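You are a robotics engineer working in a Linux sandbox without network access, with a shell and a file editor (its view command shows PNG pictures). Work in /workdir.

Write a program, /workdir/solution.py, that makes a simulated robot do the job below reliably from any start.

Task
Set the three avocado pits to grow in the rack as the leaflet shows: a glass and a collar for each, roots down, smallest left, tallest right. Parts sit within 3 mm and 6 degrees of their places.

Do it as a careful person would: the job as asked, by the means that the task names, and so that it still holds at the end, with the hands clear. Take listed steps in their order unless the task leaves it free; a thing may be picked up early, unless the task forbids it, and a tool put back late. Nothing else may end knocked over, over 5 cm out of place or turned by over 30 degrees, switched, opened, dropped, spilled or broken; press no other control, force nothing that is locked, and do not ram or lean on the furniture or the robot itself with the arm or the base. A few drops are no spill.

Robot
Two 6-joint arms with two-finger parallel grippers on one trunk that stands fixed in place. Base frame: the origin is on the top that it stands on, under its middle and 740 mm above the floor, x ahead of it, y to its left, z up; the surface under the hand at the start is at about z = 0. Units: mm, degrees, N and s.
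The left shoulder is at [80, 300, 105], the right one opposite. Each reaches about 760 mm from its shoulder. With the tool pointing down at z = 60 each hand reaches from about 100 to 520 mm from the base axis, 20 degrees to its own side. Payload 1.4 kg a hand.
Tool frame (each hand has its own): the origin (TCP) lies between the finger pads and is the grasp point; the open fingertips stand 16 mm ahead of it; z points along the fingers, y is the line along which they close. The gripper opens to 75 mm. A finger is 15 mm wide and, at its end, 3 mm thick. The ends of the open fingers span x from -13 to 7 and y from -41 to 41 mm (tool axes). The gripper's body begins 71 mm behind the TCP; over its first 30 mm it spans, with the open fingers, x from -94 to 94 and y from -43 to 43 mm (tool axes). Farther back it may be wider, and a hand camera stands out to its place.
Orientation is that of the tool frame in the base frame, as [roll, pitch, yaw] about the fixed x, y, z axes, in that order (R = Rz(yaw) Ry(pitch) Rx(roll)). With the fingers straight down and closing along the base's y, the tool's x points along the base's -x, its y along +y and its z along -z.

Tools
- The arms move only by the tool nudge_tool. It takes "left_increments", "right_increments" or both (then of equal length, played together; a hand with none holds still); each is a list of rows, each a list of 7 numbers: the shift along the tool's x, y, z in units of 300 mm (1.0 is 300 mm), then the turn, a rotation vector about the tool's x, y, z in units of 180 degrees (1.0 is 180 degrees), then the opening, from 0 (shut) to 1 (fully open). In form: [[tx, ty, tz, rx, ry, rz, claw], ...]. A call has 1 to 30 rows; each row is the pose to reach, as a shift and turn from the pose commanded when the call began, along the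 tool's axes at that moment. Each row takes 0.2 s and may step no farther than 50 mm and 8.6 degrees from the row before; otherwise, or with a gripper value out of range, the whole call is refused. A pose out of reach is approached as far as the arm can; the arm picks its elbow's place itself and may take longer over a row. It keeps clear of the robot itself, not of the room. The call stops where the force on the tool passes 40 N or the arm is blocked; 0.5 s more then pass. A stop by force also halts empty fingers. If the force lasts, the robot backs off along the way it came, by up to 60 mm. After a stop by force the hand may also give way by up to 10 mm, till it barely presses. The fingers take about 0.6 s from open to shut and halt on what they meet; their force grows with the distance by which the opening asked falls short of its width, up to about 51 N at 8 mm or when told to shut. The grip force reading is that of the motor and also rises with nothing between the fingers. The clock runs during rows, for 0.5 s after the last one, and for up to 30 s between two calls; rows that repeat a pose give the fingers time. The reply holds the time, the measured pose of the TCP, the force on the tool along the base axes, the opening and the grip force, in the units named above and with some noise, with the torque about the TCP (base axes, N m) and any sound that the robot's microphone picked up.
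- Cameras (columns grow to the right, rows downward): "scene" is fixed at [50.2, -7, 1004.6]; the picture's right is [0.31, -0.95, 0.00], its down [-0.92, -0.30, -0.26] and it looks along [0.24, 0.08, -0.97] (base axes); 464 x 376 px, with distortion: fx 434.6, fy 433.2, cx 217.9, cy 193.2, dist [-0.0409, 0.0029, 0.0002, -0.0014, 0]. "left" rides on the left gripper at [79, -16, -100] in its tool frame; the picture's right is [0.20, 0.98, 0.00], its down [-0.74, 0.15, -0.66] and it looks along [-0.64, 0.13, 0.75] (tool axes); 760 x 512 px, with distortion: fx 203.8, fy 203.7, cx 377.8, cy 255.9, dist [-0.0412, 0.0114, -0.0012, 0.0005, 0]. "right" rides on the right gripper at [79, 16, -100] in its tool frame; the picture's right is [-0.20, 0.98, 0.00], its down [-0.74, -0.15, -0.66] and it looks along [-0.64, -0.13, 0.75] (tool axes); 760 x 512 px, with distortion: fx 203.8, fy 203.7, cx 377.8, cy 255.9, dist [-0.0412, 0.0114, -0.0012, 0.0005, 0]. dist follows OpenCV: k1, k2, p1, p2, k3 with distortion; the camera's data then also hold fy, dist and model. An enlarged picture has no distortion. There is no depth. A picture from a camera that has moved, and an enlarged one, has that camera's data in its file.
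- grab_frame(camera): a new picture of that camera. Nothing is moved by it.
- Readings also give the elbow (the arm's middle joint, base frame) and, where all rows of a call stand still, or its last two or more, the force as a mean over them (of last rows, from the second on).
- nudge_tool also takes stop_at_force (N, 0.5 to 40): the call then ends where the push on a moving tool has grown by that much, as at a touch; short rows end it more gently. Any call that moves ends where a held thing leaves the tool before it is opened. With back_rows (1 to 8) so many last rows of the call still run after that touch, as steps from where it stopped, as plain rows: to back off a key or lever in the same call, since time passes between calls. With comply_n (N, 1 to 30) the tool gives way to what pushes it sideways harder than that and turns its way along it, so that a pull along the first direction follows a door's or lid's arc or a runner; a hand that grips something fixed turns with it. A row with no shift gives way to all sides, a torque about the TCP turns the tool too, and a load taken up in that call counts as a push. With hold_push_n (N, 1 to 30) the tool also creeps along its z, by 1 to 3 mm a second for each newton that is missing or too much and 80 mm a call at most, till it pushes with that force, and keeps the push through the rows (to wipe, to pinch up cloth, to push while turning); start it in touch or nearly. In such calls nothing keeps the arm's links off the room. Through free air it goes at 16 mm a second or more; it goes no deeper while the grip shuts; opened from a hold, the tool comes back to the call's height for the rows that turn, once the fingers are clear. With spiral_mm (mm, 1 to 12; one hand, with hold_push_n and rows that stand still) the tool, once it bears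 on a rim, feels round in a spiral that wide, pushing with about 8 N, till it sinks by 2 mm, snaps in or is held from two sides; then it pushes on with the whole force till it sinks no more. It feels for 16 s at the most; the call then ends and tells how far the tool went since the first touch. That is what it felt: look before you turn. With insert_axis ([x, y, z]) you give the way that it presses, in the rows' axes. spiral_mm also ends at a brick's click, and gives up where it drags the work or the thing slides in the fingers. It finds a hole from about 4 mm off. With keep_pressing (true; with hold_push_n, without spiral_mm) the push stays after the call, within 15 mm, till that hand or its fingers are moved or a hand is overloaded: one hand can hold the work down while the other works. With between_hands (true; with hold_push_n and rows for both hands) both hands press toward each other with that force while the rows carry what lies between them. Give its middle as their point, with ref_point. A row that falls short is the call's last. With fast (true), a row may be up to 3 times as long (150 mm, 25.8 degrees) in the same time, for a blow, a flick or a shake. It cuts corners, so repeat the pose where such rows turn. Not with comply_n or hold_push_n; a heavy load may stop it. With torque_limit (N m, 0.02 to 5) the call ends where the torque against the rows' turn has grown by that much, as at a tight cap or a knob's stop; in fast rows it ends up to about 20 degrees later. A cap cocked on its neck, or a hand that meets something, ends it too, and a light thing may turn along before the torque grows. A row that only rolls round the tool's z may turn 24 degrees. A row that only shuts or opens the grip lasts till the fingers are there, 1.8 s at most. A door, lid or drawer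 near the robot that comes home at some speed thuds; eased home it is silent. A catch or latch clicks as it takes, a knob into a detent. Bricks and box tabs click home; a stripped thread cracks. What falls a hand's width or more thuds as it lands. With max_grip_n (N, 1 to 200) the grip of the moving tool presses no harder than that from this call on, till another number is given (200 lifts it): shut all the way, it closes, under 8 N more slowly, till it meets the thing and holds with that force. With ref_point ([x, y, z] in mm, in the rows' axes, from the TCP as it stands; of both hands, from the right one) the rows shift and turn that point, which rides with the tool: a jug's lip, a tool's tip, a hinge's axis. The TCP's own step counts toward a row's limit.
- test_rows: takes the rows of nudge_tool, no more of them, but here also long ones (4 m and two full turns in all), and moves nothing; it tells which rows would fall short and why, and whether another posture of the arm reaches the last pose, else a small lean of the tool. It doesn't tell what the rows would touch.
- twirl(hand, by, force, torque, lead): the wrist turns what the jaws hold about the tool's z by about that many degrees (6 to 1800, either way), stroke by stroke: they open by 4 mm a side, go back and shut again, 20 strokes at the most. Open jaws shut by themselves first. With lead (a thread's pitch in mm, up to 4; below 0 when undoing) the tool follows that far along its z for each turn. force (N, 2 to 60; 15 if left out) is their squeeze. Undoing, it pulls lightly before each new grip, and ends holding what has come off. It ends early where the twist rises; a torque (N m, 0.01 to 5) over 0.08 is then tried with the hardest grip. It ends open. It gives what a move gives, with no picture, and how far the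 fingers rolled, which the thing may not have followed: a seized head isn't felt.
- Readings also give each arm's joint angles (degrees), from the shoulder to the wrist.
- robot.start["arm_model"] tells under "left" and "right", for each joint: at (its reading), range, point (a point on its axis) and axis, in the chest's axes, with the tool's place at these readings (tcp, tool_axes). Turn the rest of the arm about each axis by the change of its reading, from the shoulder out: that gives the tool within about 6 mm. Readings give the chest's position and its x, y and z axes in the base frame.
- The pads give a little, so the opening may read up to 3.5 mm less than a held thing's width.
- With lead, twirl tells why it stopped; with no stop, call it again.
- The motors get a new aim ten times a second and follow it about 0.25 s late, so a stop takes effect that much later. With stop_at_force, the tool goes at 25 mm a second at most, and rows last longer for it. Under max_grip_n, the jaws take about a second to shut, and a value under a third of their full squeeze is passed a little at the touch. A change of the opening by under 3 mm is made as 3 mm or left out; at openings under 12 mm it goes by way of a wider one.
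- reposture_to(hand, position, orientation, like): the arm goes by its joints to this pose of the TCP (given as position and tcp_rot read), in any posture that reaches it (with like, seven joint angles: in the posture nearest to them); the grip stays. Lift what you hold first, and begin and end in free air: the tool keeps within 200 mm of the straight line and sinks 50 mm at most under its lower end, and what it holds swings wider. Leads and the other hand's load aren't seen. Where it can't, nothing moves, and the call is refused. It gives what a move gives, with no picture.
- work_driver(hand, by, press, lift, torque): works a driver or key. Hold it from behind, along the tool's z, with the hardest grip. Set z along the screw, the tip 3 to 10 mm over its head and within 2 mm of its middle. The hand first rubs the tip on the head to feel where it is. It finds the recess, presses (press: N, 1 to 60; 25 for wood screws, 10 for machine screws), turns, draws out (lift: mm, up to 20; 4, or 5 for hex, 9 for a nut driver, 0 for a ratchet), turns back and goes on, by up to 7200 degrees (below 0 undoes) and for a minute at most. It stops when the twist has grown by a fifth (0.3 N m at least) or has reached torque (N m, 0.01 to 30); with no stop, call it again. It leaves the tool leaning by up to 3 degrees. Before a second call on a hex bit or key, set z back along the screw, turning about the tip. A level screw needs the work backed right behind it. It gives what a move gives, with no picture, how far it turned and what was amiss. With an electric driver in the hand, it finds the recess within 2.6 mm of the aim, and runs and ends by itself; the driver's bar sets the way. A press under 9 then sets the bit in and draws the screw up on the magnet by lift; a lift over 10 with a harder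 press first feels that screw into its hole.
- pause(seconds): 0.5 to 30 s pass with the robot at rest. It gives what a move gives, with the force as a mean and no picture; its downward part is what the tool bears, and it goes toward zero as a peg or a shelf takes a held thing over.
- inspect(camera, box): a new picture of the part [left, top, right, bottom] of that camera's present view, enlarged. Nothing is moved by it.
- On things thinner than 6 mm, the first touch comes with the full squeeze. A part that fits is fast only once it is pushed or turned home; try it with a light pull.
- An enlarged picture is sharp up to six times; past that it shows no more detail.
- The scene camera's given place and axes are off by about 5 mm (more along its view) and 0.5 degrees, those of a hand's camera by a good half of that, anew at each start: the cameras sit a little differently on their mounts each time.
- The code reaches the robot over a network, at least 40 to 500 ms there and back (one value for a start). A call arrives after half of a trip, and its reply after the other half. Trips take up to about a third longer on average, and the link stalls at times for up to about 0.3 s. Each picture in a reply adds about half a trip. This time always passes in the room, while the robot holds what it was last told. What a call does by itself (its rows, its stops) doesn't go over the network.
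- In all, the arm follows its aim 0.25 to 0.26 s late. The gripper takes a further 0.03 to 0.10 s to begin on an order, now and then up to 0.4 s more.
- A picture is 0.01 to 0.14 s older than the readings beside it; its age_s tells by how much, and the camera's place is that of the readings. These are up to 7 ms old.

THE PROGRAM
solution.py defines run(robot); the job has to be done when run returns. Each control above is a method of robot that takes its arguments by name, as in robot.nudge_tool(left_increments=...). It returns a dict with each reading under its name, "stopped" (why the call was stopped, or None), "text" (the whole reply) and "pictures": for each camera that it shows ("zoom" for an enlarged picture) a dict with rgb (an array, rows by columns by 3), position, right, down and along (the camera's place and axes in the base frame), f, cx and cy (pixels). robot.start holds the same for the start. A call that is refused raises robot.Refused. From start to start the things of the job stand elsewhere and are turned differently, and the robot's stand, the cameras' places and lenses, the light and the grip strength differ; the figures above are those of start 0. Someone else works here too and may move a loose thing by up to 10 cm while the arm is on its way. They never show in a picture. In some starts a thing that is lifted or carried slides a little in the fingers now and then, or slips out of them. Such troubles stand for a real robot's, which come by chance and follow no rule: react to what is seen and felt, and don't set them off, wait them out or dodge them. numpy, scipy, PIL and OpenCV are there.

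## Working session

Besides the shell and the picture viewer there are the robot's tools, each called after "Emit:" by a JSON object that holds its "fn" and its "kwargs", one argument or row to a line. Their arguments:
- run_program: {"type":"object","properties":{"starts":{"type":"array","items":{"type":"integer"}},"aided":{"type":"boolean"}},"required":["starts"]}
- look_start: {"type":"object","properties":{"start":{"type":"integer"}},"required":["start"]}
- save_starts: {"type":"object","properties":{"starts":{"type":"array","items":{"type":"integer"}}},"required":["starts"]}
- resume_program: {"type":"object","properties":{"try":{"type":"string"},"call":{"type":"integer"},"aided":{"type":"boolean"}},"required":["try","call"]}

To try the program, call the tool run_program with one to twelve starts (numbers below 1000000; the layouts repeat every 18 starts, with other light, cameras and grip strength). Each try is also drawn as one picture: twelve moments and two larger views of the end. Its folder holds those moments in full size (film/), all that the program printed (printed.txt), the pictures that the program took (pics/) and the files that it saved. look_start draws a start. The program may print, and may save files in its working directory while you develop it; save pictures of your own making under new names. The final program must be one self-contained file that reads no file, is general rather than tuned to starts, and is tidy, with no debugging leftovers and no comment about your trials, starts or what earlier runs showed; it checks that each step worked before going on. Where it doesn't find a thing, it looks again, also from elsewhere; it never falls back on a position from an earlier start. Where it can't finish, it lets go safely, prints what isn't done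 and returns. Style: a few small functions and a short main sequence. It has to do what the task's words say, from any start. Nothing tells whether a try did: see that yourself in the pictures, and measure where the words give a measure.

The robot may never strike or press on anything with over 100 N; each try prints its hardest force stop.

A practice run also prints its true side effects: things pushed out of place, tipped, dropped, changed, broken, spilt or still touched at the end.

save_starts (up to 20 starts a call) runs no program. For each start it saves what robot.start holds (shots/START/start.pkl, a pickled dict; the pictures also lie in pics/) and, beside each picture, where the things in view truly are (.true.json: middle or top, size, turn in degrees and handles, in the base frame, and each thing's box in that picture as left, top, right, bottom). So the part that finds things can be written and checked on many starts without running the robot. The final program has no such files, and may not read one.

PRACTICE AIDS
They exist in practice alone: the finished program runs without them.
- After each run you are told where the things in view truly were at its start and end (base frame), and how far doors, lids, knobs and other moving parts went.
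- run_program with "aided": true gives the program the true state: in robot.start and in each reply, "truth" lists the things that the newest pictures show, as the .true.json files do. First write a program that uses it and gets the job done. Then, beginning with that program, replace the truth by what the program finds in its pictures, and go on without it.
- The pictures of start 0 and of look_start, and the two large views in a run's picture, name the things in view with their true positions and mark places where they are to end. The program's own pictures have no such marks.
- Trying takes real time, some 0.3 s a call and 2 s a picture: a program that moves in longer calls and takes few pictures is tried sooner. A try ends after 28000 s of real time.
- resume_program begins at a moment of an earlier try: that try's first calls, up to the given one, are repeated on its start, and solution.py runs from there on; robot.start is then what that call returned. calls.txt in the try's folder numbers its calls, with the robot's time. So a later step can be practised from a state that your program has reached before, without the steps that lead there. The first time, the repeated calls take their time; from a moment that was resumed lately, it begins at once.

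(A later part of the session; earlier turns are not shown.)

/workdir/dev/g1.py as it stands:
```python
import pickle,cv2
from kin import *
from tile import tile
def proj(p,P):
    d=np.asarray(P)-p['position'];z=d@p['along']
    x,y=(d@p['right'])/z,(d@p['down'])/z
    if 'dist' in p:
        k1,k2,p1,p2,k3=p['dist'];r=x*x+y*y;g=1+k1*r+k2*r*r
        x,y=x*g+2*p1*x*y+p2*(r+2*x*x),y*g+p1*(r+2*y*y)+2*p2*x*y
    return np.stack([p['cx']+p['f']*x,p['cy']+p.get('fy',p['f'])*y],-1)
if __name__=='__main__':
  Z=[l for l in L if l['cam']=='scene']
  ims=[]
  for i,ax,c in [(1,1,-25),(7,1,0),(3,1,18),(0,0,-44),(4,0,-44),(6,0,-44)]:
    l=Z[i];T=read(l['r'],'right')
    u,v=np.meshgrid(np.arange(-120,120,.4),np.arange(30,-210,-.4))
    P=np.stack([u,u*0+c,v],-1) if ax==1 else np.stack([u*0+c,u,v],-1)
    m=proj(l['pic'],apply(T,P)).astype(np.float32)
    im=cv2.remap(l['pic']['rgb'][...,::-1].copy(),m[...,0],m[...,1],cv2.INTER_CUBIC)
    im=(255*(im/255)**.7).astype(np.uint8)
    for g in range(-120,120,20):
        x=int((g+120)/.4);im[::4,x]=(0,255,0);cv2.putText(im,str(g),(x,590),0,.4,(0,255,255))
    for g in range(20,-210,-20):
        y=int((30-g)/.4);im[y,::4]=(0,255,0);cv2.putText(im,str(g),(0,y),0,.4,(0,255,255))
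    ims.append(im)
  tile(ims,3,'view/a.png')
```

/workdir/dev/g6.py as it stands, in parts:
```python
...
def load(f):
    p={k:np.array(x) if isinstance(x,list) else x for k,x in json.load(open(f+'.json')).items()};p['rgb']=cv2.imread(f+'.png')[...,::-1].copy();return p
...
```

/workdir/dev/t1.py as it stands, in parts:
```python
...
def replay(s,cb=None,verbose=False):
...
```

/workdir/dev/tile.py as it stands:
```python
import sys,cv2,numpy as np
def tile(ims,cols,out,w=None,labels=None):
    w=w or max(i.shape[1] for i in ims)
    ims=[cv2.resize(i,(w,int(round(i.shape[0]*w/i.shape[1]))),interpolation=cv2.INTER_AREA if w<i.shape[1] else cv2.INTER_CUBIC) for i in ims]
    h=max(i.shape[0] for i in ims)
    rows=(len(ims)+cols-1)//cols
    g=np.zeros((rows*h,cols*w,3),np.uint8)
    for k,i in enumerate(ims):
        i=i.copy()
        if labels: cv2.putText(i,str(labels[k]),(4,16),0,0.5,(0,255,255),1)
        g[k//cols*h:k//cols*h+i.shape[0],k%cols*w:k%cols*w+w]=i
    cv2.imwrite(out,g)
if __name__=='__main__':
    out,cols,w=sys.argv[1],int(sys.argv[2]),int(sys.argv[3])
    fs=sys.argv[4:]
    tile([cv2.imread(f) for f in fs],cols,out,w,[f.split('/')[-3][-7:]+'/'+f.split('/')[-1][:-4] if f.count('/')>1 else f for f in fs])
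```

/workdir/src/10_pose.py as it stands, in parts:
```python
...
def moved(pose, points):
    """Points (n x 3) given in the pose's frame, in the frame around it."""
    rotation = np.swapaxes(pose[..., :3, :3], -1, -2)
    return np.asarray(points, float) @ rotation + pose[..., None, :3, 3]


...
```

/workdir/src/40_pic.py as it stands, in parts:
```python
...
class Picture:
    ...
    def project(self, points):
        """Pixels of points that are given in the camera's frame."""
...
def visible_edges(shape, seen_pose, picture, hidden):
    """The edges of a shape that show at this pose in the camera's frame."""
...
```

View /workdir/start0/pics/000_scene.png

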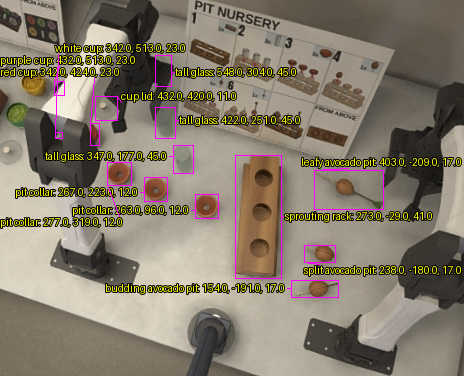

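View /workdir/view/ov0.png

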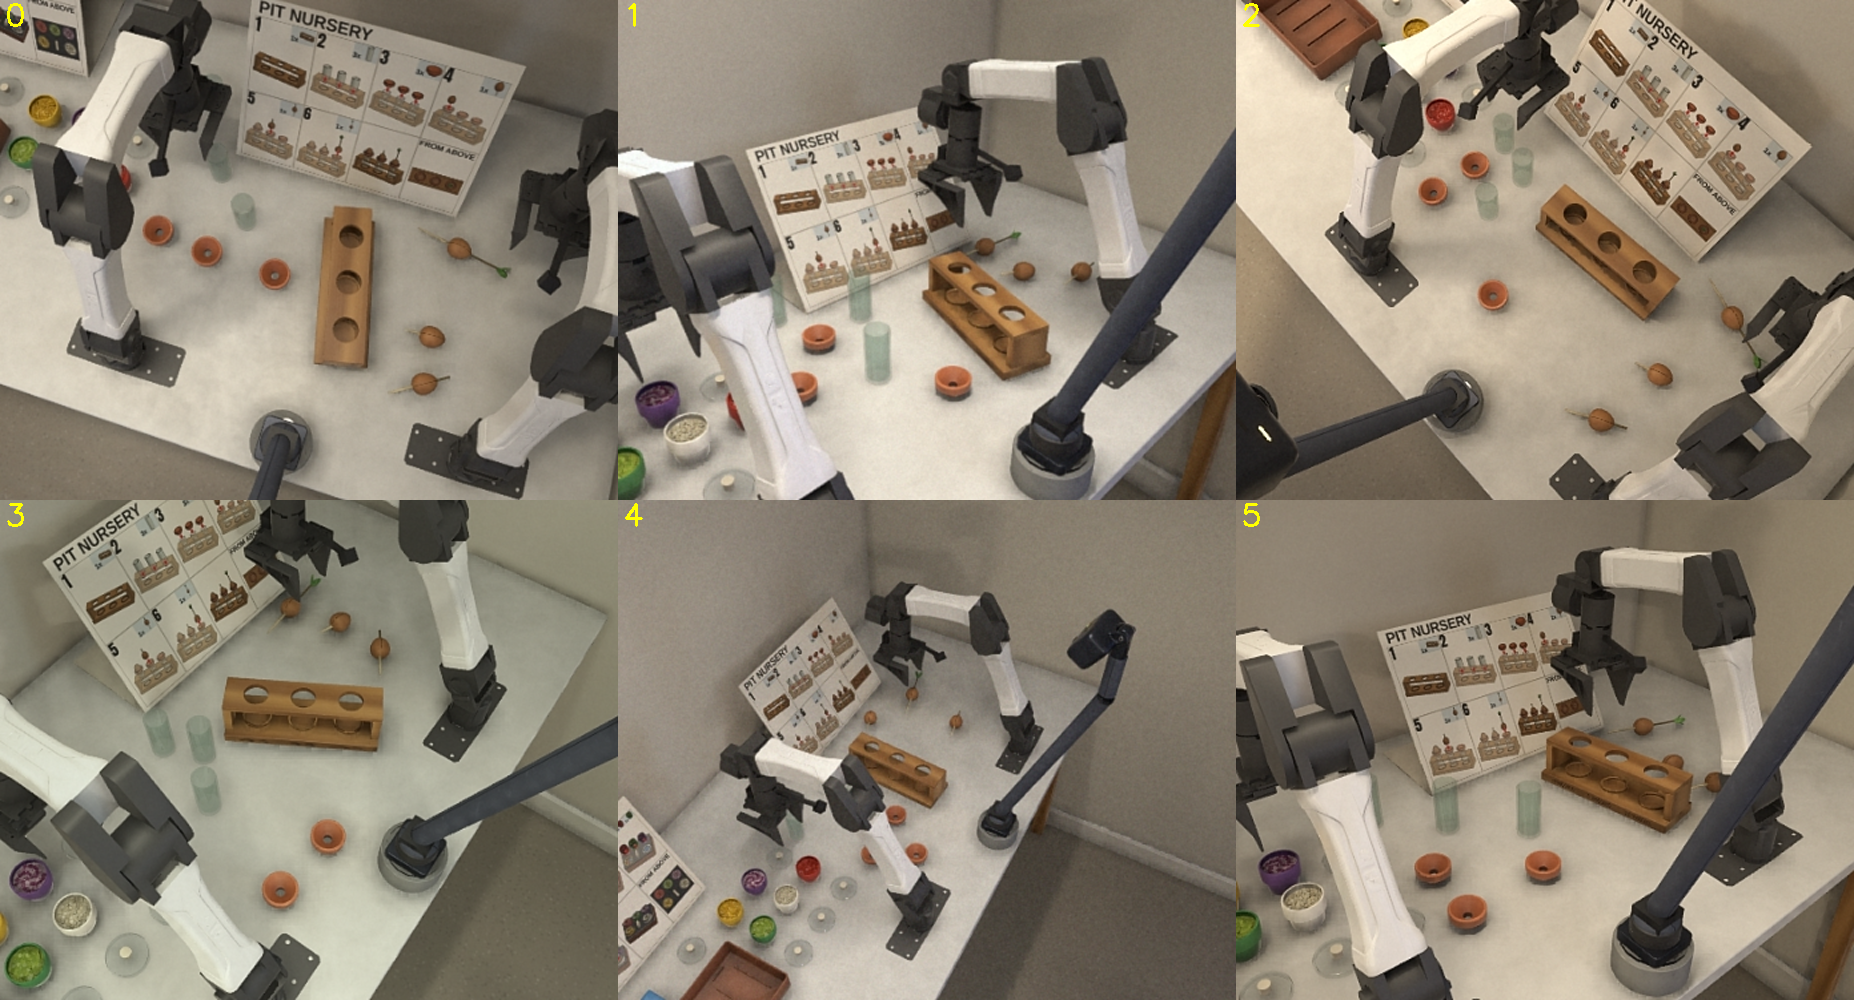

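```bash
cd /workdir && ls runs/003_start0/pics runs/004_start0/pics runs/005_start0/pics | tr '\n' ' ' | cut -c1-2500; cat runs/003_start0/solution.py | head -30
```

```text
runs/003_start0/pics: 000_left.json 000_left.png 000_right.json 000_right.png 000_scene.json 000_scene.png 001_zoom.json 001_zoom.png 002_zoom.json 002_zoom.png 003_zoom.json 003_zoom.png 004_zoom.json 004_zoom.png 005_zoom.json 005_zoom.png 006_zoom.json 006_zoom.png 007_zoom.json 007_zoom.png 008_zoom.json 008_zoom.png 009_zoom.json 009_zoom.png 010_zoom.json 010_zoom.png 011_zoom.json 011_zoom.png 014_left.json 014_left.png  runs/004_start0/pics: 000_left.json 000_left.png 000_right.json 000_right.png 000_scene.json 000_scene.png 004_zoom.json 004_zoom.png 005_right.json 005_right.png 007_zoom.json 007_zoom.png 008_right.json 008_right.png 011_zoom.json 011_zoom.png 012_right.json 012_right.png 014_zoom.json 014_zoom.png 015_right.json 015_right.png 018_zoom.json 018_zoom.png 019_right.json 019_right.png 021_zoom.json 021_zoom.png 022_right.json 022_right.png 025_zoom.json 025_zoom.png 026_right.json 026_right.png 028_zoom.json 028_zoom.png 029_right.json 029_right.png  runs/005_start0/pics: 000_left.json 000_left.png 000_right.json 000_right.png 000_scene.json 000_scene.png 
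import numpy as np, pickle, os, time
def run(robot):
    print(os.getcwd(), [k for k in robot.start], robot.start.get('truth'))
    out=[]
    for cam,box in [('scene',[175,0,400,170]),('scene',[180,15,290,105]),('scene',[280,30,390,120]),('scene',[175,65,285,150]),('scene',[255,85,365,170]),('scene',[190,150,345,280]),('scene',[305,160,385,225]),('scene',[280,238,360,303]),('scene',[150,140,240,222]),('right',[370,110,570,240]),('left',[380,0,520,95])]:
        t=time.time()
        r=robot.inspect(camera=cam,box=box)
        p=r['pictures']['zoom']
        print(box,time.time()-t,list(r['pictures']),{k:(v.shape if k=='rgb' else v) for k,v in p.items()},r.get('time_s'))
    print(r['text']); print(list(r))
    r=robot.nudge_tool(left_increments=[[0,0,-0.1,0,0,0,1],[0,0,-0.2,0,0,0,1]])
    print(r['text']); print(list(r),list(r['pictures']))
    r=robot.grab_frame(camera='left')
    print(r['text']); print(list(r),list(r['pictures']))
    r=robot.test_rows(left_increments=[[0,0,-0.1,0,0,0,1],[-2,0,-0.2,0,0,0,1]])
    print(r)
    r=robot.reposture_to(hand='left',position=[350,250,220],orientation=[180,0,180])
    print(r['text']); print(list(r),list(r['pictures']))
    r=robot.pause(seconds=1)
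    print(r['text']); print(list(r),list(r['pictures']))
```

```bash
cd /workdir && python3 dev/tile.py view/a.png 2 600 runs/003_start0/pics/00{2,3,4,5}_zoom.png; cat > dev/c1.py <<'E'
import pickle,sys
L=pickle.load(open('runs/006_start0/log.pkl','rb'))
print([(n,l['cam'][0],l['tag'],'dist' in l['pic'],round(l['pic']['f'])) for n,l in enumerate(L)])
E
python3 dev/c1.py | cut -c1-3500
```

```text
[(0, 's', '', True, 435), (1, 's', '', False, 1233), (2, 's', '', False, 2605), (3, 's', '', False, 2653), (4, 's', '', False, 2695), (5, 'l', '', True, 204), (6, 'l', '', False, 480), (7, 'l', '', True, 204), (8, 'l', '', False, 332), (9, 'l', '', True, 204), (10, 'l', '', False, 447), (11, 'l', '', True, 204), (12, 'l', '', False, 514), (13, 'l', 'b03', False, 514), (14, 'l', 'b0-3', False, 514), (15, 'l', 'b13', False, 514), (16, 'l', 'b1-3', False, 514), (17, 'l', 'b23', False, 514), (18, 'l', 'b2-3', False, 514), (19, 'l', 'b33', False, 514), (20, 'l', 'b3-3', False, 514), (21, 'l', 'b43', False, 514), (22, 'l', 'b4-3', False, 514), (23, 'l', 'b53', False, 514), (24, 'l', 'b5-3', False, 514), (25, 'l', '', True, 204), (26, 'l', '', False, 478), (27, 'l', '', True, 204), (28, 'l', '', False, 519), (29, 'l', '', True, 204), (30, 'l', '', False, 658), (31, 'l', '', True, 204), (32, 'l', '', False, 614), (33, 'l', '', True, 204), (34, 'l', '', False, 447), (35, 'l', '', True, 204), (36, 'l', '', False, 393), (37, 'l', '', True, 204), (38, 'l', '', False, 484), (39, 'l', '', True, 204), (40, 'l', '', False, 462), (41, 'l', '', True, 204), (42, 'l', '', False, 583), (43, 'l', '', True, 204), (44, 'l', '', False, 549), (45, 'l', '', True, 204), (46, 'l', '', False, 395), (47, 'l', '', True, 204), (48, 'l', '', False, 574), (49, 'l', '', True, 204), (50, 'l', '', False, 514), (51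, 'l', '', True, 204), (52, 'l', '', False, 442), (53, 'l', '', True, 204), (54, 'l', '', False, 376), (55, 'l', '', True, 204), (56, 'l', '', False, 433), (57, 'l', '', True, 204), (58, 'l', '', False, 662), (59, 'l', '', True, 204), (60, 'l', '', False, 615), (61, 'r', '', True, 204), (62, 'r', '', False, 454), (63, 'r', '', True, 204), (64, 'r', '', False, 381), (65, 'r', '', True, 204), (66, 'r', '', False, 471), (67, 'r', '', True, 204), (68, 'r', '', False, 531), (69, 'r', 'b03', False, 531), (70, 'r', 'b0-3', False, 531), (71, 'r', 'b13', False, 531), (72, 'r', 'b1-3', False, 531), (73, 'r', 'b23', False, 531), (74, 'r', 'b2-3', False, 531), (75, 'r', 'b33', False, 531), (76, 'r', 'b3-3', False, 531), (77, 'r', 'b43', False, 531), (78, 'r', 'b4-3', False, 531), (79, 'r', 'b53', False, 531), (80, 'r', 'b5-3', False, 531), (81, 'r', '', True, 204), (82, 'r', '', False, 436), (83, 'r', '', True, 204), (84, 'r', '', False, 353), (85, 'r', '', True, 204), (86, 'r', '', False, 359), (87, 'r', '', True, 204), (88, 'r', '', False, 524), (89, 'r', '', True, 204), (90, 'r', '', False, 453), (91, 'r', '', True, 204), (92, 'r', '', False, 464), (93, 'r', '', True, 204), (94, 'r', '', False, 469), (95, 'r', '', True, 204), (96, 'r', '', False, 491), (97, 'r', '', True, 204), (98, 'r', '', False, 337), (99, 'r', '', True, 204), (100, 'r', '', False, 430), (101, 'r', '', True, 204), (102, 'r', '', False, 467), (103, 'r', '', True, 204), (104, 'r', '', False, 464), (105, 'r', '', True, 204), (106, 'r', '', False, 500), (107, 'r', '', True, 204), (108, 'r', '', False, 609), (109, 'r', '', True, 204), (110, 'r', '', False, 391), (111, 'r', '', True, 204), (112, 'r', '', False, 551), (113, 'r', '', True, 204), (114, 'r', '', False, 448), (115, 'r', '', True, 204), (116, 'r', '', False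, 543)]
```

View /workdir/view/a.png

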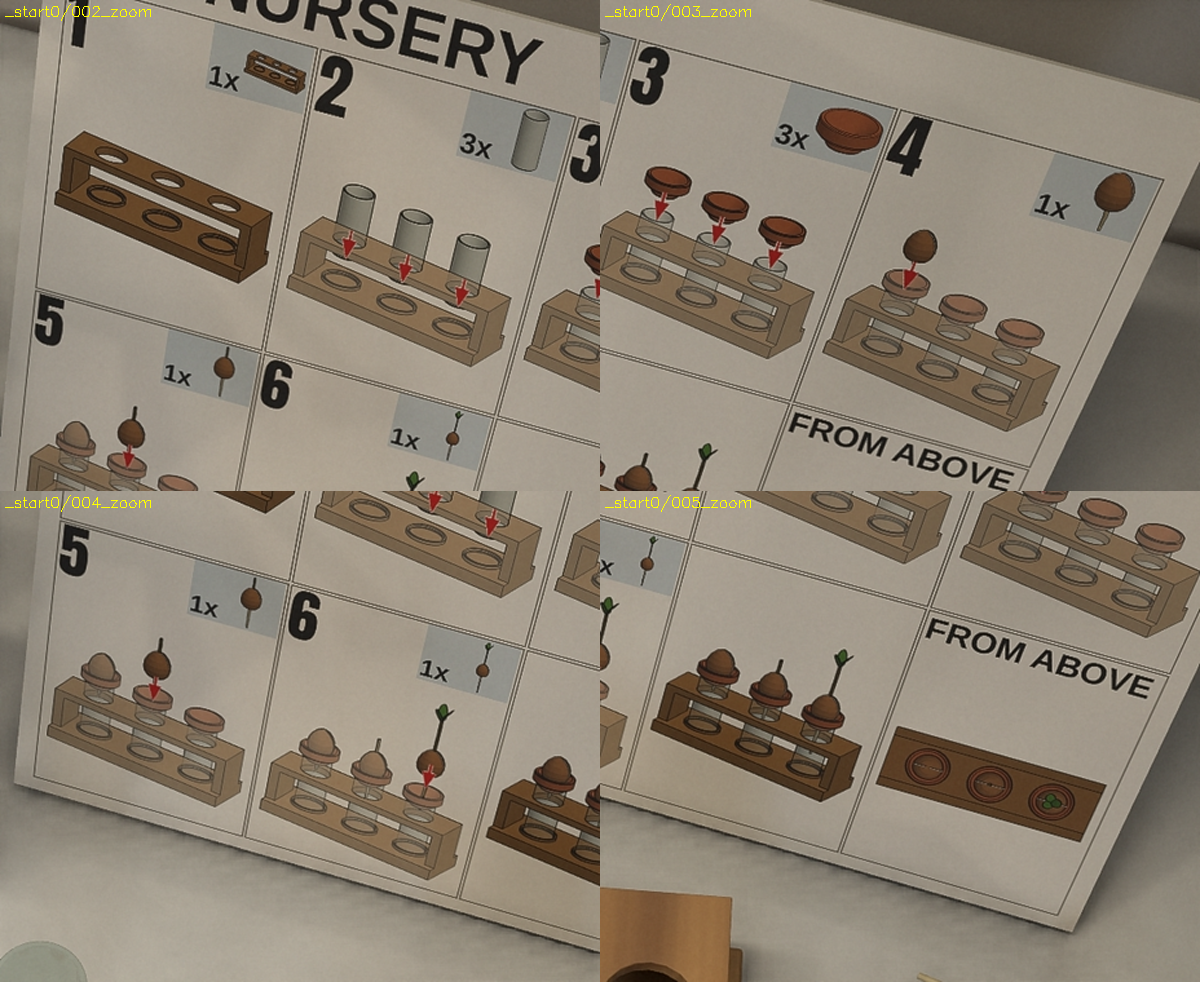

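```bash
cd /workdir && cat > dev/t2.py <<'E'
from t1 import *
ims={'collar':[],'glass':[]}
def cb(n,c,pic,th,pose,f,hidden):
    if th.name in ims and f.count>25:
        e=visible_edges(th.shape,pose,pic,hidden);px=pic.project(moved(pose,e.points))
        lo=np.maximum(px.min(0)-15,0).astype(int);hi=(px.max(0)+15).astype(int);w=max(hi-lo)
        k=300/w
        im=cv2.warpAffine(np.clip(pic.rgb,0,255).astype(np.uint8)[...,::-1],np.array([[k,0,-lo[0]*k],[0,k,-lo[1]*k]]),(300,300),flags=cv2.INTER_CUBIC)
        for p in (px-lo)*k: cv2.circle(im,tuple(np.rint(p).astype(int)),1,(255,0,0),-1)
        ims[th.name].append((w,im,'%d %s %.2f'%(n,c[0],f.share)))
for s in (0,17): replay(s,cb)
sel=[]
for k in ims: sel+=sorted(ims[k],key=lambda t:-t[0])[:10]
tile([t[1] for t in sel],5,'view/a.png',labels=[t[2] for t in sel])
E
python3 dev/t2.py
```

```text
(no output)
```

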